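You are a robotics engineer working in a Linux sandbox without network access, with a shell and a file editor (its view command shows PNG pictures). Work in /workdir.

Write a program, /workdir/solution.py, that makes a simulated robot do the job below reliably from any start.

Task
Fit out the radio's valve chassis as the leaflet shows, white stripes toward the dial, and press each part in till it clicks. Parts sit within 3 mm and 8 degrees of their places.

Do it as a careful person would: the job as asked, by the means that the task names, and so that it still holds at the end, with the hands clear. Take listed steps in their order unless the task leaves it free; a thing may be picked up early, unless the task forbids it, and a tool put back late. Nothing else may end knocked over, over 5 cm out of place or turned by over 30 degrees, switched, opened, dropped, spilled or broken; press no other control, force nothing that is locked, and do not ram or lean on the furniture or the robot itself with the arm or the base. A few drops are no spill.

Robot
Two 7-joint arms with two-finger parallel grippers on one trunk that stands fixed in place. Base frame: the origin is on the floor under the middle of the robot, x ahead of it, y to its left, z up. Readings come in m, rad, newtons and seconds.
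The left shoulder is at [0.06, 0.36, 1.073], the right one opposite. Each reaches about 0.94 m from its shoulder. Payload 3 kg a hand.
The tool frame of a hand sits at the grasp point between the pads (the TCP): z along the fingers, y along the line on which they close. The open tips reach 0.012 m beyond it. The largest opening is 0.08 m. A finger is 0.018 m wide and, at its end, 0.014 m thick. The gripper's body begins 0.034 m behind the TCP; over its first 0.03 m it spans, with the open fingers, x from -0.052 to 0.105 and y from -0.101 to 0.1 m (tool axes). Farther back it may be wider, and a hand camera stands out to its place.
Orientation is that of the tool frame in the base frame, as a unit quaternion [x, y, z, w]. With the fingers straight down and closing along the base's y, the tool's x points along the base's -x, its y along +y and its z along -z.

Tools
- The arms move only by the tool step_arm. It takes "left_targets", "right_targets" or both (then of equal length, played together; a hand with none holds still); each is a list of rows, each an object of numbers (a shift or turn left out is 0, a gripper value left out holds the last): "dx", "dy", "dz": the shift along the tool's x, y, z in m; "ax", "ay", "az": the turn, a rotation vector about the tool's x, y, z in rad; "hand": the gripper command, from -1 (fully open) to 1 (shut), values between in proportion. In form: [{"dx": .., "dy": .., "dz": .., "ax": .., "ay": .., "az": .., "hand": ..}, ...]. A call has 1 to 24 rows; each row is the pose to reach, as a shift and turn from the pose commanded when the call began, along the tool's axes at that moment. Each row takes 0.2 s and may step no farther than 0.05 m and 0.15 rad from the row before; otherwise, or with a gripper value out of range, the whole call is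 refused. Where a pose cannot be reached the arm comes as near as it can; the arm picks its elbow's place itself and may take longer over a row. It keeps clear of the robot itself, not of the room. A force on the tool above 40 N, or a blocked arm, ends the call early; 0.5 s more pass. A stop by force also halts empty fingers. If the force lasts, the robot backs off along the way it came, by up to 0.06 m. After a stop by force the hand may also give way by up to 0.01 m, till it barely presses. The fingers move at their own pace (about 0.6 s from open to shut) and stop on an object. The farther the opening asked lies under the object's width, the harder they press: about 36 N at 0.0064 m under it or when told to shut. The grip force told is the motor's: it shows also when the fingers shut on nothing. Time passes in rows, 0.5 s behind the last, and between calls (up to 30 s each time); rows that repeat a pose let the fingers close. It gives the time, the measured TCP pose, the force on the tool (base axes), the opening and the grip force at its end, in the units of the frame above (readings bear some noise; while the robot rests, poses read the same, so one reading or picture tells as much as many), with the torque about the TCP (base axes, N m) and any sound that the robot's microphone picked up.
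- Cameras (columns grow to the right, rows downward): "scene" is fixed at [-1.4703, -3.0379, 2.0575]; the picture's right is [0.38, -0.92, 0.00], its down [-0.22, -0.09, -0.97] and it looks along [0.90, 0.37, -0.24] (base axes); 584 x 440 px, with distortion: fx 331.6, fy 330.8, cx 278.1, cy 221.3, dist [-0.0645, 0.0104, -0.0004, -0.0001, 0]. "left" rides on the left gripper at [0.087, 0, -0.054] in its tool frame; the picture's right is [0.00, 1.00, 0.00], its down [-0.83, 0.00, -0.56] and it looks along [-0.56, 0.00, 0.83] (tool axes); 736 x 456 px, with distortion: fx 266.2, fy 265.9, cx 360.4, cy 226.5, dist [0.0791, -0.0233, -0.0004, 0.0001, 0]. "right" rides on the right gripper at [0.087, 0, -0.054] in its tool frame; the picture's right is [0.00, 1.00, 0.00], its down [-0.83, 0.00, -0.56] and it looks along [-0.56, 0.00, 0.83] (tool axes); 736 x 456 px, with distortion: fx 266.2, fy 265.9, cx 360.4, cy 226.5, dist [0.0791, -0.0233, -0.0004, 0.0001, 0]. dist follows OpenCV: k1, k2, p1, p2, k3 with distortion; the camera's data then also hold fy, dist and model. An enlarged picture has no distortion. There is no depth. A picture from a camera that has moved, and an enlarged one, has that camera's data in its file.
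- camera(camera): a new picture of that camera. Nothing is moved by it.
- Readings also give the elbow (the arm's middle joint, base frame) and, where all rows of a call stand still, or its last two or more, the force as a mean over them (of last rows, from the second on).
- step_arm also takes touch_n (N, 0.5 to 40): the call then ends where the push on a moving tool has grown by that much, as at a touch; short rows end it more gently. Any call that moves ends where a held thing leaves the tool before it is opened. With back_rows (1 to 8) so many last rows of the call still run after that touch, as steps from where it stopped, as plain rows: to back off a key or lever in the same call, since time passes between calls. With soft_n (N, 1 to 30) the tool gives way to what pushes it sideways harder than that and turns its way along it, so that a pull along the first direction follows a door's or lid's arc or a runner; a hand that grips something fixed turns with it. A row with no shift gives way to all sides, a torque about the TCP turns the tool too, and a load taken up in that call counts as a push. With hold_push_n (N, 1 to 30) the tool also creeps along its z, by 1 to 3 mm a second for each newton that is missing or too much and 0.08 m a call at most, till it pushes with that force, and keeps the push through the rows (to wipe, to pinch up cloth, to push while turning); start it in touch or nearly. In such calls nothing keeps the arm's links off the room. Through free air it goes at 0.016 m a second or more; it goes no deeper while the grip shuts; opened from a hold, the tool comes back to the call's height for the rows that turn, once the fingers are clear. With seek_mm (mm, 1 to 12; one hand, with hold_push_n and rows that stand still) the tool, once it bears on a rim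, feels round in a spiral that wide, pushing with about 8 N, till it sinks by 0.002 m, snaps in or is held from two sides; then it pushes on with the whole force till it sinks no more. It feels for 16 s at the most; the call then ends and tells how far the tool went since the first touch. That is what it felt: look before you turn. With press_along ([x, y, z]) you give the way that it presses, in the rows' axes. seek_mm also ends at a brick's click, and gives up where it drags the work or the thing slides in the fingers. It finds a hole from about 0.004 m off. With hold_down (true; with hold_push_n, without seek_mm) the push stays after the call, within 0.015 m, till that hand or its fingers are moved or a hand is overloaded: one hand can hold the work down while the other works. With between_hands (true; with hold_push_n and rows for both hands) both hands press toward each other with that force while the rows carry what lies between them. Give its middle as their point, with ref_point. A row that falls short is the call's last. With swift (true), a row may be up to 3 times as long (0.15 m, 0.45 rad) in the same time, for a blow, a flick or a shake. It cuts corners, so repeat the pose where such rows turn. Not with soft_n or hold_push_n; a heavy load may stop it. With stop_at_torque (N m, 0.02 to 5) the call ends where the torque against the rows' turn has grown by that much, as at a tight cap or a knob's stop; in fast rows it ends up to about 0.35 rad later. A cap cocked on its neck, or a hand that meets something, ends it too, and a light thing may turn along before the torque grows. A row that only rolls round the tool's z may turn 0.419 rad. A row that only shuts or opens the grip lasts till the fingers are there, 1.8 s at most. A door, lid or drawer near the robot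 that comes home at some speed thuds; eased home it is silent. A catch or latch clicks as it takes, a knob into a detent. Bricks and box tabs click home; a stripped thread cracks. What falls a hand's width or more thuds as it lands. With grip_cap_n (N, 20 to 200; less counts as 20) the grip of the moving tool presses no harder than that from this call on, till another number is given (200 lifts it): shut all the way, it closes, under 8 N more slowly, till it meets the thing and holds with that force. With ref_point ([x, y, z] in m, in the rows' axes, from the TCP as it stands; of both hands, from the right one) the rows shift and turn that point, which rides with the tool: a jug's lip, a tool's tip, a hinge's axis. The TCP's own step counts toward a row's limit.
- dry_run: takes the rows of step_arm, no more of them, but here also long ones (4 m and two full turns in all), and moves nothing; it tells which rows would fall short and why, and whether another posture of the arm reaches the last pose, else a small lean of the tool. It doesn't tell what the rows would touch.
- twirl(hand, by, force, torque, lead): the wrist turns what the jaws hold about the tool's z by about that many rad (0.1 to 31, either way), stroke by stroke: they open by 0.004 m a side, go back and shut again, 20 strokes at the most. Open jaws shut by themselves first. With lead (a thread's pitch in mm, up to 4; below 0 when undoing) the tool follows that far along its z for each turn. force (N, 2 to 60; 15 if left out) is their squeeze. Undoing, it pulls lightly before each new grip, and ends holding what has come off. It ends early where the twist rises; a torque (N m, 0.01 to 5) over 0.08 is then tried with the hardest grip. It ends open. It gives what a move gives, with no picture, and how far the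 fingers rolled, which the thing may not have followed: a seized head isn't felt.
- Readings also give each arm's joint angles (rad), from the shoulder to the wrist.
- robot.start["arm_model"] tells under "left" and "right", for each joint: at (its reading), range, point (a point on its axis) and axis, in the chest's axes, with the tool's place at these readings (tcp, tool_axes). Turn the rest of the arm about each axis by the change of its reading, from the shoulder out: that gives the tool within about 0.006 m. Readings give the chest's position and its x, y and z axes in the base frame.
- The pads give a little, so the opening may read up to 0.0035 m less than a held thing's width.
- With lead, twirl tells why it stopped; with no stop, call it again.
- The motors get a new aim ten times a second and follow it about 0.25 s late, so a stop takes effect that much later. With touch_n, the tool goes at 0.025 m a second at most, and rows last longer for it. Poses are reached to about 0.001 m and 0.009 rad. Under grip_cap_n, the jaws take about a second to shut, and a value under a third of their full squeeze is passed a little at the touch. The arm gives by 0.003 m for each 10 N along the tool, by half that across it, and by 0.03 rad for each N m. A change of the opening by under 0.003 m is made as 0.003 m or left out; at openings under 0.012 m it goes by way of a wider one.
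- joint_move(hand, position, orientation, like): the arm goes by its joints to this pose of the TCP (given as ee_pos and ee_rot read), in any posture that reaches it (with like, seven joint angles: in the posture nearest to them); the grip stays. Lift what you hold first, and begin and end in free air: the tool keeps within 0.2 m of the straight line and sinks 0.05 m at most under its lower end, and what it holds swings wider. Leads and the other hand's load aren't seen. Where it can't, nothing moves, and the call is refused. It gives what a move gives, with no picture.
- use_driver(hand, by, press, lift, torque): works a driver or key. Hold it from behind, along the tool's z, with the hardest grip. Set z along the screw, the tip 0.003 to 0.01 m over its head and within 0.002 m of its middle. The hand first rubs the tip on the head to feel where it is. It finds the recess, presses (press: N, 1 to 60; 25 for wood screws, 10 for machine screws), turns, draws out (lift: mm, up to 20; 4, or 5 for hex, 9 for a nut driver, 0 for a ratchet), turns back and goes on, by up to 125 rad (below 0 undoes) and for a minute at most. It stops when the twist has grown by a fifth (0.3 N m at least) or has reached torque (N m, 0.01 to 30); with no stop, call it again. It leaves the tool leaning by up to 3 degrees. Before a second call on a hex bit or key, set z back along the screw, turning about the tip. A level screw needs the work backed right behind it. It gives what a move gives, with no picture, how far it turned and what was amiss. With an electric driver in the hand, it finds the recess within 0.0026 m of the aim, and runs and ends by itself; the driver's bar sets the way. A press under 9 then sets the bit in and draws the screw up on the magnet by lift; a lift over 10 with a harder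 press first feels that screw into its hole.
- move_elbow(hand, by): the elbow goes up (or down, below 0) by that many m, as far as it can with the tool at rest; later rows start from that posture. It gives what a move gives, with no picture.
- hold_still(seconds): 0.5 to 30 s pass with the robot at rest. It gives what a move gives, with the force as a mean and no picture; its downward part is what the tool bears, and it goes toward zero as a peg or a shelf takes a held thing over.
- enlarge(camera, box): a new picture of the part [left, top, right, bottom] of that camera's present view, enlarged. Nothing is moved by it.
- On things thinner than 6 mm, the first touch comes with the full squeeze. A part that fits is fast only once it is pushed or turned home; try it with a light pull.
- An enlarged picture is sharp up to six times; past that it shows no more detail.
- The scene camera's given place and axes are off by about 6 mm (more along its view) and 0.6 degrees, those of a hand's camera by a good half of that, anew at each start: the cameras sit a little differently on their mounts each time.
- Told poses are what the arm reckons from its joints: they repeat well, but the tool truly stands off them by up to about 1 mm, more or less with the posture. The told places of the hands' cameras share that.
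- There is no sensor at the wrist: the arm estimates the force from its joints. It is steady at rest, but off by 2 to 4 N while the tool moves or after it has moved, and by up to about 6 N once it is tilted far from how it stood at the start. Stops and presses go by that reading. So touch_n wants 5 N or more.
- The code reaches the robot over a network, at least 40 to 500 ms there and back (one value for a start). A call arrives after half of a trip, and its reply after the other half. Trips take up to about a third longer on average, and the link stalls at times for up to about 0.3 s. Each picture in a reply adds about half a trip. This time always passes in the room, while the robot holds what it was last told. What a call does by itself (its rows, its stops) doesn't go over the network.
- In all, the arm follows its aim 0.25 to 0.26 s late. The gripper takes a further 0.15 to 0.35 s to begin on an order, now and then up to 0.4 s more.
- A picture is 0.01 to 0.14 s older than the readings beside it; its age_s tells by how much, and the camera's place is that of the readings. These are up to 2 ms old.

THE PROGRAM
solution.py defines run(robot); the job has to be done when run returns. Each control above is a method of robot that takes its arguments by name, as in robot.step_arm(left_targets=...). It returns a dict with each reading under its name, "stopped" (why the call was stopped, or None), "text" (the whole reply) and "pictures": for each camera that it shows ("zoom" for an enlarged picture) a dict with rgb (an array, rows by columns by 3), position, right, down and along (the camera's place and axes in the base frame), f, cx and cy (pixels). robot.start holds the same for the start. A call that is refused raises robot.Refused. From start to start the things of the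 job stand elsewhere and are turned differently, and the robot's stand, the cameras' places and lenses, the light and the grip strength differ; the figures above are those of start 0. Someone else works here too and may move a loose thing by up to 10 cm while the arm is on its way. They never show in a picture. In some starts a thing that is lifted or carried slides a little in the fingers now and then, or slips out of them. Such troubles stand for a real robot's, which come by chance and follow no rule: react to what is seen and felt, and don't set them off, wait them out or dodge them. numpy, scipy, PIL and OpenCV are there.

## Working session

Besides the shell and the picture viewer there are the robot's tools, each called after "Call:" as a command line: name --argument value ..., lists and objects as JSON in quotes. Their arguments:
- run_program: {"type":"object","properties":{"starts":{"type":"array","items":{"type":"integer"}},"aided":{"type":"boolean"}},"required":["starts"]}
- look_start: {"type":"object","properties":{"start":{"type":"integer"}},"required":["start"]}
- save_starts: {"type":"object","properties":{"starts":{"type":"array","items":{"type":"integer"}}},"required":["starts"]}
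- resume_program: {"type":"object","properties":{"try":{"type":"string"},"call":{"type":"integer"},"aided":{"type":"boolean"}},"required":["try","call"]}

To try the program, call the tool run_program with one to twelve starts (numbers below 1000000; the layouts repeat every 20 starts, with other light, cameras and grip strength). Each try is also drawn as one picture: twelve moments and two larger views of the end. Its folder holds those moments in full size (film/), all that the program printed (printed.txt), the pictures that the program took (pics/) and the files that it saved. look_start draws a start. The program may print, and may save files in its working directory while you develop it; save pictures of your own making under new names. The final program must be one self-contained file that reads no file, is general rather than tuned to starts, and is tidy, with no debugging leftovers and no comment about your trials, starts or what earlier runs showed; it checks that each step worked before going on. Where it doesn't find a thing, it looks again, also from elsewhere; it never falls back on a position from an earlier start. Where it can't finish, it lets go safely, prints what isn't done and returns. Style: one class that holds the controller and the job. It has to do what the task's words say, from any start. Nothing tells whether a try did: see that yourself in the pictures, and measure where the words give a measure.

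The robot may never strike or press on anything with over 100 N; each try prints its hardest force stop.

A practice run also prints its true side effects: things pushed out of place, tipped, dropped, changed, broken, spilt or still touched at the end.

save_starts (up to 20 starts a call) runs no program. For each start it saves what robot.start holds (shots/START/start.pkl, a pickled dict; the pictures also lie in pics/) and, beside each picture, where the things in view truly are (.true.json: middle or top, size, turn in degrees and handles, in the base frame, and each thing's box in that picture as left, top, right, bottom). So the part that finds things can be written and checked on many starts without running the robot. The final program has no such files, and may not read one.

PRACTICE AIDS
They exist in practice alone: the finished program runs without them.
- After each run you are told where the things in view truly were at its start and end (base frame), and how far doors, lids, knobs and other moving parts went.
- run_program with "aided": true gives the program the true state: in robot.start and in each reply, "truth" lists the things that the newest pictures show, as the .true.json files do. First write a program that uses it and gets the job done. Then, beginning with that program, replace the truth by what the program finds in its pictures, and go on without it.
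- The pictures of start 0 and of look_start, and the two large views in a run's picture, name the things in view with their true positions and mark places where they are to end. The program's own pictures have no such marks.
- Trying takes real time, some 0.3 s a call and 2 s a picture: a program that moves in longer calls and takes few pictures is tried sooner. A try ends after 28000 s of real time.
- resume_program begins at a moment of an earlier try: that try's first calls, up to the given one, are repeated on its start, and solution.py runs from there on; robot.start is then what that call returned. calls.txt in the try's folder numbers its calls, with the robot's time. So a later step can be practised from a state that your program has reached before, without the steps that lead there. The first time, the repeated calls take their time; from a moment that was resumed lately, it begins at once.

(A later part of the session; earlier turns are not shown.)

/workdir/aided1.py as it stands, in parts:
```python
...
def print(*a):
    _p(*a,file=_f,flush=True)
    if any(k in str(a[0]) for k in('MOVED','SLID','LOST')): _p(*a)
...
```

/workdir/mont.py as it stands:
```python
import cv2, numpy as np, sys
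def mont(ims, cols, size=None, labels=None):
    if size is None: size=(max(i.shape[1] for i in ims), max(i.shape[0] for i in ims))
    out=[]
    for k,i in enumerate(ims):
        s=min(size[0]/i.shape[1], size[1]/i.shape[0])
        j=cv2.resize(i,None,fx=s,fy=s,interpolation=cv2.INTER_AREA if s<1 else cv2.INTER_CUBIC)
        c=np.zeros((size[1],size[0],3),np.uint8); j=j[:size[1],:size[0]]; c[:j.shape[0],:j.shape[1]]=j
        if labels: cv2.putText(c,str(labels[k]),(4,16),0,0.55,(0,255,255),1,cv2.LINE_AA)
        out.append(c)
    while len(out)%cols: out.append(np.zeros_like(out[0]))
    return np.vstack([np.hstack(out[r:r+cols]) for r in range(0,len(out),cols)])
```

Call:
run_program --starts '[5,7,8,9,10,11,12,13]' --aided true

```text
start 5: the program ran to its end; ended at 40 s after 34 calls; force stops 0; side effects: none; picture: runs/012_start5/film.png
truly, at the start (base frame, m): valve chassis middle [0.778, 0.126, 0.79], turned -93.0 degrees; gold radio valve middle [0.698, 0.37, 0.805], turned -115.0 degrees; red radio valve middle [0.699, 0.502, 0.8], turned -70.0 degrees; grey radio valve middle [0.699, 0.436, 0.808], turned -80.0 degrees; tall clear radio valve middle [0.772, 0.501, 0.818], turned -60.0 degrees; round clear radio valve middle [0.772, 0.435, 0.806], turned -105.0 degrees; green coil middle [0.667, -0.262, 0.797], turned -66.0 degrees; orange coil middle [0.669, -0.13, 0.797], turned -111.0 degrees; blue capacitor middle [0.742, -0.131, 0.806], turned -76.0 degrees; white fuse plug middle [0.668, -0.196, 0.78], turned -91.0 degrees; screening can middle [0.815, -0.158, 0.798], turned -91.0 degrees; screening can middle [0.814, -0.238, 0.798], turned -91.0 degrees; coil board middle [0.741, -0.197, 0.756], turned -91.0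 degrees
truly, at the end (base frame, m): valve chassis middle [0.778, 0.126, 0.79], turned -93.0 degrees; gold radio valve middle [0.698, 0.37, 0.805], turned -115.0 degrees; grey radio valve middle [0.699, 0.436, 0.808], turned -80.0 degrees; green coil middle [0.667, -0.262, 0.797], turned -66.0 degrees; orange coil middle [0.669, -0.131, 0.797], turned -110.0 degrees; blue capacitor middle [0.742, -0.131, 0.806], turned -76.0 degrees; white fuse plug middle [0.668, -0.196, 0.78], turned -91.0 degrees; screening can middle [0.815, -0.158, 0.798], turned -91.0 degrees; screening can middle [0.814, -0.238, 0.798], turned -91.0 degrees; valve board middle [0.772, 0.435, 0.756], turned -90.0 degrees; radio leaflet middle [1.106, 0.104, 0.873], turned -88.0 degrees; coil board middle [0.741, -0.197, 0.756], turned -91.0 degrees
   SLID orange [14.1 -1.4 23.6  1. ] [ 58.4  -1.3 102.2   0. ] t 36.2
   SLID orange [ 58.4  -1.3 102.2   0. ] [ 226.  -397.7  103.8    0. ] t 40.0
LOST orange

start 7: the program ran to its end; ended at 686 s after 387 calls; force stops 0; side effects: none; picture: runs/012_start7/film.png
truly, at the start (base frame, m): valve chassis middle [0.77, 0.11, 0.79], turned -90.0 degrees; gold radio valve middle [0.667, 0.381, 0.805], turned -121.0 degrees; red radio valve middle [0.681, 0.512, 0.8], turned -76.0 degrees; grey radio valve middle [0.674, 0.446, 0.808], turned -86.0 degrees; tall clear radio valve middle [0.753, 0.504, 0.818], turned -66.0 degrees; round clear radio valve middle [0.746, 0.438, 0.806], turned -111.0 degrees; green coil middle [0.677, -0.286, 0.797], turned -63.0 degrees; orange coil middle [0.672, -0.154, 0.797], turned -108.0 degrees; blue capacitor middle [0.745, -0.151, 0.806], turned -73.0 degrees; white fuse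 plug middle [0.674, -0.22, 0.78], turned -88.0 degrees; screening can middle [0.82, -0.175, 0.798], turned -88.0 degrees; screening can middle [0.823, -0.255, 0.798], turned -88.0 degrees; valve board middle [0.746, 0.438, 0.756], turned -96.0 degrees
truly, at the end (base frame, m): valve chassis middle [0.771, 0.11, 0.79], turned -90.0 degrees; gold radio valve middle [0.734, 0.178, 0.837], turned -90.0 degrees; red radio valve middle [0.735, 0.11, 0.832], turned -90.0 degrees; grey radio valve middle [0.735, 0.042, 0.84], turned -90.0 degrees; tall clear radio valve middle [0.818, 0.179, 0.85], turned -90.0 degrees; round clear radio valve middle [0.819, 0.111, 0.838], turned -90.0 degrees; green coil middle [0.734, 0.246, 0.829], turned -90.0 degrees; orange coil middle [0.818, 0.247, 0.829], turned -90.0 degrees; blue capacitor middle [0.819, 0.043, 0.838], turned -90.0 degrees; white fuse plug middle [0.735, -0.026, 0.812], turned -90.0 degrees; screening can middle [0.818, 0.247, 0.831], turned -90.0 degrees; screening can middle [0.734, 0.246, 0.831], turned -90.0 degrees; valve board middle [0.746, 0.438, 0.756], turned -96.0 degrees; coil board middle [0.747, -0.217, 0.756], turned -88.0 degrees

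start 8: the program ran to its end; ended at 551 s after 401 calls; force stops 0; side effects: none; picture: runs/012_start8/film.png
truly, at the start (base frame, m): valve chassis middle [0.763, 0.122, 0.79], turned -93.0 degrees; gold radio valve middle [0.645, 0.385, 0.805], turned -110.0 degrees; red radio valve middle [0.634, 0.517, 0.8], turned -65.0 degrees; grey radio valve middle [0.639, 0.451, 0.808], turned -75.0 degrees; tall clear radio valve middle [0.706, 0.523, 0.818], turned -55.0 degrees; round clear radio valve middle [0.712, 0.457, 0.806], turned -100.0 degrees; green coil middle [0.671, -0.284, 0.797], turned -64.0 degrees; orange coil middle [0.668, -0.152, 0.797], turned -109.0 degrees; blue capacitor middle [0.741, -0.151, 0.806], turned -74.0 degrees; white fuse plug middle [0.67, -0.218, 0.78], turned -89.0 degrees; screening can middle [0.816, -0.175, 0.798], turned -89.0 degrees; screening can middle [0.817, -0.255, 0.798], turned -89.0 degrees; coil board middle [0.743, -0.217, 0.756], turned -89.0 degrees; valve board middle [0.712, 0.457, 0.756], turned -85.0 degrees
truly, at the end (base frame, m): valve chassis middle [0.763, 0.122, 0.79], turned -93.0 degrees; gold radio valve middle [0.731, 0.191, 0.837], turned -93.0 degrees; red radio valve middle [0.727, 0.123, 0.832], turned -94.0 degrees; grey radio valve middle [0.724, 0.056, 0.84], turned -93.0 degrees; tall clear radio valve middle [0.815, 0.187, 0.85], turned -93.0 degrees; round clear radio valve middle [0.811, 0.119, 0.838], turned -93.0 degrees; orange coil middle [0.818, 0.255, 0.829], turned -93.0 degrees; blue capacitor middle [0.808, 0.051, 0.838], turned -93.0 degrees; white fuse plug middle [0.72, -0.012, 0.812], turned -93.0 degrees; screening can middle [0.818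, 0.255, 0.831], turned -93.0 degrees; screening can middle [0.734, 0.259, 0.831], turned -93.0 degrees; valve board middle [0.712, 0.457, 0.756], turned -85.0 degrees; coil board middle [0.743, -0.217, 0.756], turned -89.0 degrees
truly, parts that move: book mailer front wall turns from 90 (shut) to 0 (open) degrees: 0 at the start, 0 to 0 on the way, 0 at the end

start 9: the program ran to its end; ended at 500 s after 384 calls; force stops 0; side effects: none; picture: runs/012_start9/film.png
truly, at the start (base frame, m): valve chassis middle [0.79, 0.11, 0.79], turned -94.0 degrees; gold radio valve middle [0.635, 0.384, 0.805], turned -114.0 degrees; red radio valve middle [0.633, 0.516, 0.8], turned -69.0 degrees; grey radio valve middle [0.634, 0.45, 0.808], turned -79.0 degrees; tall clear radio valve middle [0.706, 0.517, 0.818], turned -59.0 degrees; round clear radio valve middle [0.707, 0.451, 0.806], turned -104.0 degrees; green coil middle [0.675, -0.266, 0.797], turned -65.0 degrees; orange coil middle [0.675, -0.134, 0.797], turned -110.0 degrees; blue capacitor middle [0.748, -0.134, 0.806], turned -75.0 degrees; white fuse plug middle [0.675, -0.2, 0.78], turned -90.0 degrees; screening can middle [0.822, -0.16, 0.798], turned -90.0 degrees; screening can middle [0.822, -0.24, 0.798], turned -90.0 degrees; coil board middle [0.748, -0.2, 0.756], turned -90.0 degrees; valve board middle [0.707, 0.451, 0.756], turned -89.0 degrees
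truly, at the end (base frame, m): valve chassis middle [0.79, 0.11, 0.79], turned -94.0 degrees; gold radio valve middle [0.759, 0.181, 0.837], turned -95.0 degrees; red radio valve middle [0.754, 0.113, 0.832], turned -94.0 degrees; grey radio valve middle [0.749, 0.045, 0.84], turned -94.0 degrees; tall clear radio valve middle [0.842, 0.175, 0.85], turned -94.0 degrees; round clear radio valve middle [0.838, 0.107, 0.838], turned -94.0 degrees; green coil middle [0.763, 0.249, 0.829], turned -94.0 degrees; orange coil middle [0.847, 0.243, 0.829], turned -94.0 degrees; blue capacitor middle [0.833, 0.039, 0.838], turned -94.0 degrees; white fuse plug middle [0.744, -0.023, 0.812], turned -94.0 degrees; screening can middle [0.847, 0.243, 0.831], turned -94.0 degrees; screening can middle [0.763, 0.249, 0.831], turned -94.0 degrees; valve board middle [0.707, 0.451, 0.756], turned -89.0 degrees; coil board middle [0.748, -0.2, 0.756], turned -90.0 degrees

start 10: the program ran to its end; ended at 571 s after 390 calls; force stops 0; side effects: none; picture: runs/012_start10/film.png
truly, at the start (base frame, m): valve chassis middle [0.791, 0.121, 0.79], turned -92.0 degrees; gold radio valve middle [0.631, 0.372, 0.805], turned -110.0 degrees; red radio valve middle [0.619, 0.503, 0.8], turned -65.0 degrees; grey radio valve middle [0.625, 0.437, 0.808], turned -75.0 degrees; tall clear radio valve middle [0.692, 0.51, 0.818], turned -55.0 degrees; round clear radio valve middle [0.698, 0.444, 0.806], turned -100.0 degrees; green coil middle [0.667, -0.273, 0.797], turned -67.0 degrees; orange coil middle [0.673, -0.141, 0.797], turned -112.0 degrees; blue capacitor middle [0.746, -0.144, 0.806], turned -77.0 degrees; white fuse plug middle [0.67, -0.207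, 0.78], turned -92.0 degrees; screening can middle [0.819, -0.173, 0.798], turned -92.0 degrees; screening can middle [0.815, -0.253, 0.798], turned -92.0 degrees; coil board middle [0.743, -0.21, 0.756], turned -92.0 degrees; valve board middle [0.698, 0.444, 0.756], turned -85.0 degrees
truly, at the end (base frame, m): valve chassis middle [0.791, 0.121, 0.79], turned -92.0 degrees; gold radio valve middle [0.757, 0.19, 0.837], turned -92.0 degrees; red radio valve middle [0.755, 0.122, 0.832], turned -92.0 degrees; grey radio valve middle [0.753, 0.054, 0.84], turned -92.0 degrees; tall clear radio valve middle [0.841, 0.187, 0.85], turned -92.0 degrees; round clear radio valve middle [0.839, 0.119, 0.838], turned -92.0 degrees; green coil middle [0.759, 0.258, 0.829], turned -93.0 degrees; orange coil middle [0.843, 0.256, 0.83], turned -92.0 degrees; blue capacitor middle [0.837, 0.051, 0.838], turned -92.0 degrees; white fuse plug middle [0.751, -0.014, 0.812], turned -92.0 degrees; screening can middle [0.843, 0.255, 0.831], turned -91.0 degrees; screening can middle [0.759, 0.258, 0.831], turned -92.0 degrees; valve board middle [0.698, 0.444, 0.756], turned -85.0 degrees; coil board middle [0.743, -0.21, 0.756], turned -92.0 degrees
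   SLID blue [16.9 -0.5 31.1  0. ] [18.9 -0.5 30.5  1. ] t 338.1

start 11: the program ran to its end; ended at 613 s after 392 calls; force stops 0; side effects: none; picture: runs/012_start11/film.png
truly, at the start (base frame, m): valve chassis middle [0.782, 0.129, 0.79], turned -86.0 degrees; gold radio valve middle [0.72, 0.38, 0.805], turned -103.0 degrees; red radio valve middle [0.693, 0.509, 0.8], turned -58.0 degrees; grey radio valve middle [0.706, 0.444, 0.808], turned -68.0 degrees; tall clear radio valve middle [0.765, 0.524, 0.818], turned -48.0 degrees; round clear radio valve middle [0.778, 0.459, 0.806], turned -93.0 degrees; green coil middle [0.687, -0.285, 0.797], turned -61.0 degrees; orange coil middle [0.678, -0.153, 0.797], turned -106.0 degrees; blue capacitor middle [0.751, -0.148, 0.806], turned -71.0 degrees; white fuse plug middle [0.683, -0.219, 0.78], turned -86.0 degrees; screening can middle [0.826, -0.168, 0.798], turned -86.0 degrees; screening can middle [0.832, -0.248, 0.798], turned -86.0 degrees; coil board middle [0.755, -0.214, 0.756], turned -86.0 degrees; valve board middle [0.778, 0.459, 0.756], turned -78.0 degrees
truly, at the end (base frame, m): valve chassis middle [0.782, 0.129, 0.79], turned -86.0 degrees; gold radio valve middle [0.741, 0.194, 0.837], turned -87.0 degrees; red radio valve middle [0.746, 0.126, 0.832], turned -87.0 degrees; grey radio valve middle [0.751, 0.058, 0.84], turned -86.0 degrees; tall clear radio valve middle [0.825, 0.2, 0.85], turned -86.0 degrees; round clear radio valve middle [0.83, 0.132, 0.838], turned -86.0 degrees; orange coil middle [0.82, 0.268, 0.829], turned -86.0 degrees; blue capacitor middle [0.835, 0.064, 0.838], turned -85.0 degrees; white fuse plug middle [0.756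, -0.009, 0.812], turned -86.0 degrees; screening can middle [0.82, 0.268, 0.831], turned -85.0 degrees; screening can middle [0.736, 0.262, 0.831], turned -86.0 degrees; valve board middle [0.778, 0.459, 0.756], turned -78.0 degrees; coil board middle [0.755, -0.214, 0.756], turned -86.0 degrees
   MOVED can0 [0.619 0.    0.786] [ 0.594 -0.037  0.791] -92.0 14 t 196.4
   MOVED can0 [ 0.594 -0.037  0.791] [ 0.574 -0.067  0.786] -94.0 0 t 199.2

start 12: the program ran to its end; ended at 643 s after 388 calls; force stops 0; side effects: none; picture: runs/012_start12/film.png
truly, at the start (base frame, m): valve chassis middle [0.788, 0.129, 0.79], turned -84.0 degrees; gold radio valve middle [0.714, 0.374, 0.805], turned -115.0 degrees; red radio valve middle [0.714, 0.506, 0.8], turned -70.0 degrees; grey radio valve middle [0.714, 0.44, 0.808], turned -80.0 degrees; tall clear radio valve middle [0.787, 0.506, 0.818], turned -60.0 degrees; round clear radio valve middle [0.787, 0.44, 0.806], turned -105.0 degrees; green coil middle [0.689, -0.283, 0.797], turned -64.0 degrees; orange coil middle [0.686, -0.151, 0.797], turned -109.0 degrees; blue capacitor middle [0.759, -0.15, 0.806], turned -74.0 degrees; white fuse plug middle [0.688, -0.217, 0.78], turned -89.0 degrees; screening can middle [0.834, -0.174, 0.798], turned -89.0 degrees; screening can middle [0.835, -0.254, 0.798], turned -89.0 degrees; coil board middle [0.761, -0.216, 0.756], turned -89.0 degrees
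truly, at the end (base frame, m): valve chassis middle [0.788, 0.129, 0.79], turned -84.0 degrees; gold radio valve middle [0.745, 0.193, 0.837], turned -84.0 degrees; red radio valve middle [0.752, 0.125, 0.832], turned -84.0 degrees; grey radio valve middle [0.759, 0.058, 0.84], turned -84.0 degrees; tall clear radio valve middle [0.829, 0.201, 0.85], turned -84.0 degrees; round clear radio valve middle [0.836, 0.134, 0.838], turned -83.0 degrees; blue capacitor middle [0.843, 0.066, 0.838], turned -84.0 degrees; white fuse plug middle [0.766, -0.01, 0.812], turned -84.0 degrees; screening can middle [0.822, 0.269, 0.831], turned -84.0 degrees; screening can middle [0.739, 0.261, 0.831], turned -84.0 degrees; valve board middle [0.787, 0.44, 0.756], turned -90.0 degrees; coil board middle [0.761, -0.216, 0.756], turned -89.0 degrees

start 13: the program ran to its end; ended at 591 s after 385 calls; force stops 0; side effects: none; picture: runs/012_start13/film.png
truly, at the start (base frame, m): valve chassis middle [0.78, 0.132, 0.79], turned -88.0 degrees; gold radio valve middle [0.666, 0.38, 0.805], turned -115.0 degrees; red radio valve middle [0.665, 0.512, 0.8], turned -70.0 degrees; grey radio valve middle [0.665, 0.446, 0.808], turned -80.0 degrees; tall clear radio valve middle [0.738, 0.512, 0.818], turned -60.0 degrees; round clear radio valve middle [0.738, 0.446, 0.806], turned -105.0 degrees; green coil middle [0.675, -0.266, 0.797], turned -65.0 degrees; orange coil middle [0.675, -0.134, 0.797], turned -110.0 degrees; blue capacitor middle [0.748, -0.134, 0.806], turned -75.0 degrees; white fuse plug middle [0.675, -0.2, 0.78], turned -90.0 degrees; screening can middle [0.822, -0.16, 0.798], turned -90.0 degrees; screening can middle [0.822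, -0.24, 0.798], turned -90.0 degrees; coil board middle [0.748, -0.2, 0.756], turned -90.0 degrees; valve board middle [0.738, 0.446, 0.756], turned -90.0 degrees
truly, at the end (base frame, m): valve chassis middle [0.78, 0.132, 0.79], turned -88.0 degrees; gold radio valve middle [0.742, 0.199, 0.837], turned -88.0 degrees; red radio valve middle [0.744, 0.131, 0.832], turned -89.0 degrees; grey radio valve middle [0.746, 0.063, 0.84], turned -87.0 degrees; tall clear radio valve middle [0.826, 0.201, 0.85], turned -88.0 degrees; round clear radio valve middle [0.828, 0.133, 0.838], turned -88.0 degrees; orange coil middle [0.824, 0.269, 0.829], turned -88.0 degrees; blue capacitor middle [0.831, 0.065, 0.838], turned -88.0 degrees; white fuse plug middle [0.749, -0.005, 0.812], turned -88.0 degrees; screening can middle [0.824, 0.269, 0.831], turned -87.0 degrees; screening can middle [0.74, 0.267, 0.831], turned -88.0 degrees; valve board middle [0.738, 0.446, 0.756], turned -90.0 degrees; coil board middle [0.748, -0.2, 0.756], turned -90.0 degrees
   SLID grey [19.2 -0.1 33.3  0. ] [21.3  0.4 36.9  0. ] t 487.6
   SLID red [10.2  0.3 19.3  0. ] [10.3 -0.2 20.   2. ] t 530.3
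   SLID gold [ 1.7 -0.1 25.2  1. ] [ 2.8 -0.4 29.9  0. ] t 567.0
```

```bash
cd /workdir; cat runs/012_start5/dev.txt; tail -16 runs/012_start5/calls.txt | cut -c1-200; grep -B3 -A10 MOVED runs/012_start11/dev.txt; grep -B4 -A5 SLID runs/012_start13/dev.txt; grep -n -i "19[0-9]\.\|18[5-9]\.\|20[0-5]\." runs/012_start11/calls.txt | cut -c1-160 | head -30
```

```text
orange left plan 16 103 53 30 0 stop False [ 0.7  0.9 -0.1  1.5 -0.5  0.2  0.8] elbow [0.2901, 0.1709, 1.208]
   grip 0.0288 37.1
   > stopped in row 3 (left hand): the held thing left the tool; the commanded pose is now the measured one t 36.2
   SLID orange [14.1 -1.4 23.6  1. ] [ 58.4  -1.3 102.2   0. ] t 36.2
   rel [  0.2  -1.7 -89.7] 1.2
   SLID orange [ 58.4  -1.3 102.2   0. ] [ 226.  -397.7  103.8    0. ] t 40.0
   rel [-0. -0. -0.] -17.1 0.0
LOST orange
19 22.1 s step_arm
20 22.1 s enlarge
21 23.3 s step_arm
22 25.8 s joint_move
23 28.0 s step_arm
24 28.1 s enlarge
25 29.3 s step_arm
26 31.9 s step_arm
27 31.9 s enlarge
28 33.5 s step_arm
29 34.9 s step_arm
30 36.2 s step_arm
31 36.3 s enlarge
32 40.0 s step_arm
33 40.1 s enlarge
34 40.2 s camera
   > heard: snap t 183.2
   press 22 -0.4 [-1.5, 0.0, 2.5]
   end [-0.6 -0.2  0. ] 0.0 [ 0.4  0.4 -0.3  2.  -0.1  0.2  0.4] t 188.8
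   MOVED can0 [0.619 0.    0.786] [ 0.594 -0.037  0.791] -92.0 14 t 196.4
   MOVED can0 [ 0.594 -0.037  0.791] [ 0.574 -0.067  0.786] -94.0 0 t 199.2
can0 left plan 11 124 78 30 -30 stop False [ 0.7  0.7 -0.1  2.  -0.6 -0.1  0.7] elbow [0.2608, 0.1949, 1.2711]
   grip 0.053 29.4
   rel [-0.4 -0.   0.5] -0.1
   rel [-0.2  0.1 -0.3] 0.0 0.053
   in 0 0 0.7 [2.1, -0.1, -0.5]
   > heard: snap t 239.9
   press 22 -1.0 [0.9, 0.1, -0.5]
   end [-0.4 -0.  -1. ] 1.0 [-0.2  0.6  0.4  1.7 -0.   0.4 -0.4] t 244.6
can1 right plan 11 109 78 30 0 stop False [ 0.2  0.9 -0.1  1.6  0.   0.2  0.1] elbow [0.35, -0.305, 1.2121]
   grip 0.0536 30.5
   press 22 0.1 [-0.6, -0.9, 0.3]
   end [0.2 0.2 0. ] 0.0 [ 0.6  0.6 -0.2  1.6 -0.3  0.5  0.7] t 468.3
grey left plan 13 109 75 30 30 stop False [ 0.5  0.6 -0.7  2.3 -0.2 -0.   0.9] elbow [0.282, 0.2879, 1.301]
   grip 0.0336 34.2
   SLID grey [19.2 -0.1 33.3  0. ] [21.3  0.4 36.9  0. ] t 487.6
   rel [-0.   0.4 -4.6] 2.9
   rel [-0.3 -0.7 -4.2] 2.0 0.0318
   in 0 0 1.6 [1.9, -2.7, 2.4]
   > heard: snap t 504.5
   press 22 0.4 [-1.5, -3.1, 2.7]
   end [-0.4  0.2  0. ] 1.0 [ 0.9  0.7 -0.6  1.6 -0.2  0.7  1.2] t 508.9
red left plan 10 160 49 25 -30 stop False [-0.6  0.6  0.4  2.2  0.3  0.  -0.8] elbow [0.2741, 0.4702, 1.2941]
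   grip 0.0322 33.6
   rel [-0.8  0.9 -0.8] 0.1
   SLID red [10.2  0.3 19.3  0. ] [10.3 -0.2 20.   2. ] t 530.3
   rel [-0.7 -0.7 -2.5] -0.1 0.0322
   in 0 0 0.5 [0.8, -0.5, -0.3]
   > heard: snap t 543.5
   press 22 -1.1 [-0.8, -1.0, 1.3]
   end [-0.   0.3  0. ] -1.0 [-0.   0.5  0.3  1.8 -0.2  0.4 -0.1] t 548.0
gold left plan 11 121 56 5 -50 stop False [-0.8  0.7  0.8  2.  -0.6  0.7 -1. ] elbow [0.279, 0.497, 1.2729]
   grip 0.0347 34.2
   rel [ 0.1 -0.3 -2.3] -3.2
   SLID gold [ 1.7 -0.1 25.2  1. ] [ 2.8 -0.4 29.9  0. ] t 567.0
   rel [-0.3 -0.1 -7. ] -4.2 0.0347
   in 0 0 1.2 [2.3, -3.3, 0.1]
   > heard: snap t 579.7
   press 22 -0.3 [-0.1, -1.1, 0.6]
   end [0.4 0.3 0. ] 0.0 [-0.4  0.7  0.8  1.6 -0.5  1.  -0.3] t 584.1
119:119 185.7 s step_arm
120:120 187.3 s step_arm
121:121 188.8 s step_arm
122:122 189.1 s enlarge
123:123 190.5 s step_arm
124:124 192.7 s joint_move
125:125 194.5 s step_arm
126:126 194.8 s enlarge
127:127 196.4 s step_arm
128:128 199.2 s step_arm
129:129 199.5 s enlarge
130:130 201.4 s step_arm
131:131 203.0 s step_arm
132:132 203.3 s enlarge
133:133 204.9 s step_arm
```

```bash
cd /workdir
cat > ds.py <<'E'
import pickle,numpy as np,cv2
from mont import mont
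np.set_printoptions(precision=2,suppress=True,linewidth=200)
RUNS={0:'011_start0',1:'009_start1',2:'011_start2',3:'011_start3',4:'011_start4',6:'010_start6',**{s:f'012_start{s}' for s in (5,7,8,9,10,11,12,13)}}
def load(s): return pickle.load(open(f'/workdir/runs/{RUNS[s]}/log.pkl','rb'))
def bgr(l): return np.ascontiguousarray(l['pic']['rgb'][::-1,::-1,::-1])
def tr(l,name): return [t for t in l['truth'] or [] if name in t['name'] and t['centre'][2]>.7]
E
cat > vis.py <<'E'
from types import SimpleNamespace
import cv2, numpy as np
from scipy.optimize import least_squares
from scipy.spatial.transform import Rotation
MM=1e-3
UP=np.array([0,0,1.])
SOCKET_TOP=0.804
SOCKETS={'orange':(42,136),'tall':(42,68),'round':(42,0),'blue':(42,-68),'green':(-42,136),'gold':(-42,68),'red':(-42,0),'grey':(-42,-68),'fuse':(-42,-136)}
FOUR=[(-9.75,0),(0,8),(0,-8),(6.5,0)]
TWO=[(0,8.5),(0,-8.5)]
def frame(p=(0,0,0),yaw=0.,rotvec=None):
    T=np.eye(4);T[:3,3]=p;T[:3,:3]=Rotation.from_rotvec([0,0,yaw] if rotvec is None else rotvec).as_matrix();return T
def apply(T,P): return np.asarray(P)@T[:3,:3].T+T[:3,3]
def yaw_of(T): return np.arctan2(T[1,0]-T[0,1],T[0,0]+T[1,1])
class V:
    def __init__(s):
        s.mount={'left':np.zeros(6),'right':np.zeros(6)};s.done=[]
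    def view_of(s,hand,pic):
        told=frame(pic['position'],rotvec=Rotation.from_matrix(np.c_[pic['right'],pic['down'],pic['along']]).as_rotvec())
        return SimpleNamespace(hand=hand,told=told,f=pic['f'],centre=np.array([pic['cx'],pic['cy']]),rgb=pic['rgb'].astype(np.float32))
    def eye(s,view,mount=None):
        m=s.mount[view.hand] if mount is None else mount
        return view.told@frame(m[:3],rotvec=m[3:])
    def project(s,view,P,mount=None):
        E=s.eye(view,mount);q=(P-E[:3,3])@E[:3,:3]
        return q[...,:2]/np.maximum(q[...,2:],1e-3)*view.f+view.centre
    def sample(s,view,P,blur=.8):
        uv=s.project(view,P).astype(np.float32)
        return cv2.remap(cv2.GaussianBlur(view.rgb,(0,0),blur),uv,None,cv2.INTER_LINEAR,borderValue=(np.nan,)*3)
    def plan_view(s,view,T,half,step):
        x,y=(np.arange(-h,h+step/2,step) for h in half)
        grid=np.stack(np.meshgrid(x,y,[0],indexing='ij'),-1)[:,:,0]*MM
        P=apply(T,grid)
        return s.sample(view,P),P
    def free(s): return [n for n in SOCKETS if n not in s.done]
    def search_chassis(s,view,guess,reach=130,turns=range(-24,25,3)):
        best=None
        for turn in turns:
            T=guess@frame(yaw=np.radians(turn))
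            img,P=s.plan_view(view,T,(reach+60,reach+155),1)
            blue=np.log(np.nan_to_num(img[...,2])+8)
            ground=cv2.morphologyEx(blue,cv2.MORPH_CLOSE,np.ones((9,9),np.uint8))
            spot=np.minimum(cv2.GaussianBlur(ground-blue,(0,0),1.),.7)
            ring=sum(np.roll(spot,(int(round(a)),int(round(b))),(0,1)) for a,b in [(0,0),(8,8),(8,-8),(-8,8),(-8,-8)])/5
            total=0;maps={}
            for name in s.free():
                holes=TWO if name=='fuse' else FOUR
                key=len(holes)
                if key not in maps:
                    m=np.min([np.roll(spot,(-round(a),-round(b)),(0,1)) for a,b in holes],0)-ring
                    maps[key]=(m,cv2.dilate(m,np.ones((7,7),np.uint8))*key/4+.1*cv2.GaussianBlur(m,(0,0),2))
                total=total+np.roll(maps[key][1],[-v for v in SOCKETS[name]],(0,1))
            total=total[60:-60,155:-155];i=np.unravel_index(total.argmax(),total.shape)
            score=total[i]-1.*np.linalg.norm(P[i[0]+60,i[1]+155]-guess[:3,3])
            if best is None or score>best[0]: best=(score,frame(P[i[0]+60,i[1]+155],yaw_of(T)))
        return best
    def find_holes(s,view,chassis,slack=4):
        found=[]
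        for name in s.free():
            holes=np.array(TWO if name=='fuse' else FOUR,float)
            T=chassis@frame(np.r_[SOCKETS[name],0]*MM)
            k=4;img,P=s.plan_view(view,T,(20,20),1/k)
            blue=np.log(np.nan_to_num(img[...,2])+8)
            ground=cv2.morphologyEx(blue,cv2.MORPH_CLOSE,cv2.getStructuringElement(cv2.MORPH_ELLIPSE,(8*k+1,)*2))
            dark=np.clip(((ground-blue)-.2)/.25,0,1)
            disc=cv2.getStructuringElement(cv2.MORPH_ELLIPSE,(6*k+1,)*2).astype(np.float32)
            halo=cv2.getStructuringElement(cv2.MORPH_ELLIPSE,(9*k+1,)*2).astype(np.float32);pad=(len(halo)-len(disc))//2
            disc=np.pad(disc,pad);halo-=disc
            match=cv2.filter2D(dark,-1,disc/disc.sum()-halo/halo.sum())
            n=int(slack*k);at=np.round((holes+20)*k).astype(int)
            total=sum(match[a-n:a+n+1,b-n:b+n+1] for a,b in at)
            at+=np.array(np.unravel_index(total.argmax(),total.shape))-n
            for hole,(a,b) in zip(holes,at):
                w=len(halo)//2;win=np.s_[a-w:a+w+1,b-w:b+w+1]
                if match[a-2:a+3,b-2:b+3].max()>.7 and np.isfinite(img[win]).all():
                    m=dark[win]*(halo+disc)
                    found.append((np.r_[hole+SOCKETS[name],0]*MM,s.project(view,(P[win]*m[...,None]).sum((0,1))/m.sum()),name))
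        return found
E
cat > t1.py <<'E'
from ds import *
from vis import *
import time
M={}
for st in RUNS:
    L=load(st);v=V();t0=time.time()
    for h in('right','left'):
        obs=[]
        for l in L[:6]:
            if l['h']!=h: continue
            w=v.view_of(h,l['pic']);sc,C=v.search_chassis(w,frame([.78,.12,.804]))
            f=v.find_holes(w,C);obs.append((w,np.array([a[0] for a in f]),np.array([a[1] for a in f])))
            #print(st,h,round(sc,2),C[:2,3]*1000,round(np.degrees(yaw_of(C))),len(f))
        def res(x): return np.concatenate([((v.project(w,apply(frame([x[0],x[1],.804],x[2]),P),x[3:])-uv)/w.f*500).ravel() for w,P,uv in obs if len(P)]+[x[3:]/[.004,.004,.006,.006,.006,.006]*.3])
        r=least_squares(res,np.r_[C[:2,3],yaw_of(C),np.zeros(6)],loss='soft_l1',f_scale=.3,x_scale=1e-3)
        t=tr(L[5],'chassis')[0];y=np.radians(t['yaw']+90);c=np.array(t['centre'][:2])+.006*np.array([np.cos(y),np.sin(y)])
        print(st,h,[len(o[1]) for o in obs],(r.x[:2]-c)*1000,round(np.degrees(r.x[2]-y),1),r.x[3:]*1000,'rms',r.fun[:-6].std().round(2),round(time.time()-t0,1))
        M[st,h]=r.x[3:]
pickle.dump(M,open('mounts.pkl','wb'))
E
python t1.py
```

```text
0 right [17, 34, 34] [-0.57  0.34] 0.2 [ 0.06  1.53  2.56  0.51 -0.7   0.57] rms 0.08 1.5
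0 left [30, 32, 34] [ 0.58 -1.59] 0.1 [-0.63  0.44  5.04 -7.21 -1.98 -7.5 ] rms 0.2 2.9
1 right [22, 34, 34] [-0.16  0.78] -0.0 [-0.47 -0.87 -0.62  2.2   0.08 -1.68] rms 0.12 1.3
1 left [17, 34, 32] [-0.56 -1.15] -0.0 [-0.69  1.07 -6.94 -1.81 -2.18  2.19] rms 0.08 2.6
2 right [14, 29, 31] [-1.12  1.09] 0.3 [-3.47 -1.56 -9.63 -2.86  1.87 -4.94] rms 0.1 1.1
2 left [20, 32, 32] [-0.56 -1.52] 0.3 [-2.54  2.21 -2.83 -5.4  -2.61  5.56] rms 0.09 2.3
3 right [30, 32, 34] [-0.35 -0.85] 0.1 [ 1.2   1.43  2.73  0.71 10.87 -0.35] rms 0.1 1.2
3 left [9, 33, 32] [-0.9  -1.06] 0.2 [-3.8   2.01  0.27  0.03  4.34 -0.72] rms 0.1 2.6
4 right [22, 32, 34] [-0.56  1.71] -0.1 [-3.73 -2.58 -9.11  1.94 -1.35  4.66] rms 0.15 1.3
4 left [32, 33, 34] [0.01 0.17] -0.1 [ 1.13 -0.33 -0.7  -4.53 -0.05 -2.53] rms 0.08 2.6
6 right [24, 34, 34] [-1.73  1.89] 0.1 [-1.58 -0.06  1.93 -8.68  8.34  5.45] rms 0.19 1.4
6 left [9, 33, 34] [-0.61 -0.98] -0.1 [-0.73  0.71  0.65 -0.99  4.13 -3.33] rms 0.09 3.6
5 right [24, 32, 34] [0.18 0.17] 0.2 [ 0.03  0.11 -2.31 -5.34  2.05 -0.64] rms 0.15 2.0
5 left [32, 34, 34] [0.66 2.09] 0.4 [ 0.11 -0.05  4.23  0.72 -2.45 -0.59] rms 0.1 4.7
7 right [27, 34, 34] [-0.82  1.73] 0.5 [-0.63 -1.54 -1.48 -5.24  4.17 -1.64] rms 0.22 1.5
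7 left [8, 23, 34] [-0.3  -0.06] 0.4 [ 0.67 -0.9  -4.69 -2.67  2.07  6.24] rms 0.09 3.2
8 right [23, 34, 34] [0.48 0.09] 0.1 [-1.33  0.34 -0.36 -2.17  6.96  1.48] rms 0.2 1.6
8 left [23, 29, 34] [ 0.31 -0.48] 0.1 [-0.6   1.09  3.85 -4.83  5.66  2.94] rms 0.1 3.0
9 right [0, 32, 19] [-0.72  0.84] -0.2 [-0.21 -0.6  -6.15 -3.05 -3.41 -3.87] rms 0.04 1.9
9 left [6, 34, 34] [-0.02  0.04] -0.1 [ 1.53  0.58  2.96  1.16 -3.88  3.19] rms 0.13 3.4
10 right [14, 31, 34] [ 0.24 -1.63] 0.1 [ 2.09  0.18 -0.99  3.7   1.54  0.93] rms 0.16 1.5
10 left [24, 26, 34] [ 0.19 -0.1 ] 0.4 [-1.93  0.05  3.19  4.46 10.01 -2.36] rms 0.09 2.9
11 right [10, 32, 12] [-0.4  -0.17] 0.1 [-4.03  3.69 -6.5  -4.06  1.01 -5.36] rms 0.05 1.4
11 left [32, 33, 34] [ 0.31 -0.62] 0.1 [ -1.09  -3.47   5.41  -8.78  -0.24 -10.52] rms 0.09 2.7
12 right [24, 32, 34] [-0.59 -0.66] -0.4 [-0.17 -0.03 -0.69 -1.33 -5.88  2.64] rms 0.06 1.2
12 left [10, 29, 34] [ 0.63 -0.48] -0.2 [-2.75  3.5   0.19  0.36  1.58 -4.72] rms 0.05 2.6
13 right [22, 34, 34] [-0.    0.17] -0.2 [ 0.76  0.79  4.71 -2.85  1.72  3.34] rms 0.07 1.7
13 left [2, 34, 34] [-0.16 -0.36] -0.1 [-4.15 -1.05  5.6  -0.21  6.57  2.43] rms 0.13 3.2
```

```bash
cd /workdir && cat >> ds.py <<'E'
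from vis import *
MOUNT=pickle.load(open('/workdir/mounts.pkl','rb'))
KEY={'gold':'gold','red':'red radio','grey':'grey','tall':'tall','round':'round','green':'green coil','orange':'orange','blue':'blue','fuse':'fuse','can0':'screening','can1':'screening'}
def mk(st,cls=None):
    v=(cls or V)();v.mount={h:MOUNT[st,h] for h in('left','right')};return v
def true_pose(l,n):
    ts=tr(l,KEY[n])
    if not ts: return None
    t=min(ts,key=lambda t:np.linalg.norm(np.array(t['centre'][:2])-l['tool'][0][:2]))
    return frame([*t['centre'][:2],t['foot_top_z'][0]+(0 if 'can' in n else .016)],np.radians(t['yaw']+90))
E
cat > t2.py <<'E'
from ds import *
import sys
st=int(sys.argv[1]);L=load(st);v=mk(st);out=[]
for l in L:
    if l['tag'].startswith('mid') and l['tag'][4:] in sys.argv[2:]:
        n=l['tag'][4:];w=v.view_of(l['h'],l['pic']);T=true_pose(l,n);e=v.eye(w)[:3,3];d=T[:3,3]-e;u=np.cross(d,UP);u/=np.linalg.norm(u)
        s=6;U,Z=np.meshgrid(np.arange(-27*s,27*s)/s,np.arange(72*s,-30*s,-1)/s)
        im=np.nan_to_num(v.sample(w,T[:3,3]+(U[...,None]*u+Z[...,None]*UP)*MM,.3))[...,::-1]
        im=(255*(im/255)**.6).astype(np.uint8).copy()
        for a in range(-30,80,10): cv2.putText(im,'-%d'%a,(0,(72-a)*s+3),0,.4,(0,255,255))
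        for a in range(-20,30,10): cv2.line(im,((a+27)*s,0),((a+27)*s,8),(0,255,255))
        out.append(im)
cv2.imwrite('v/a.png',mont(out,6))
E
python t2.py 7 orange green blue round tall fuse grey red gold can0
```

```text
(no output)
```

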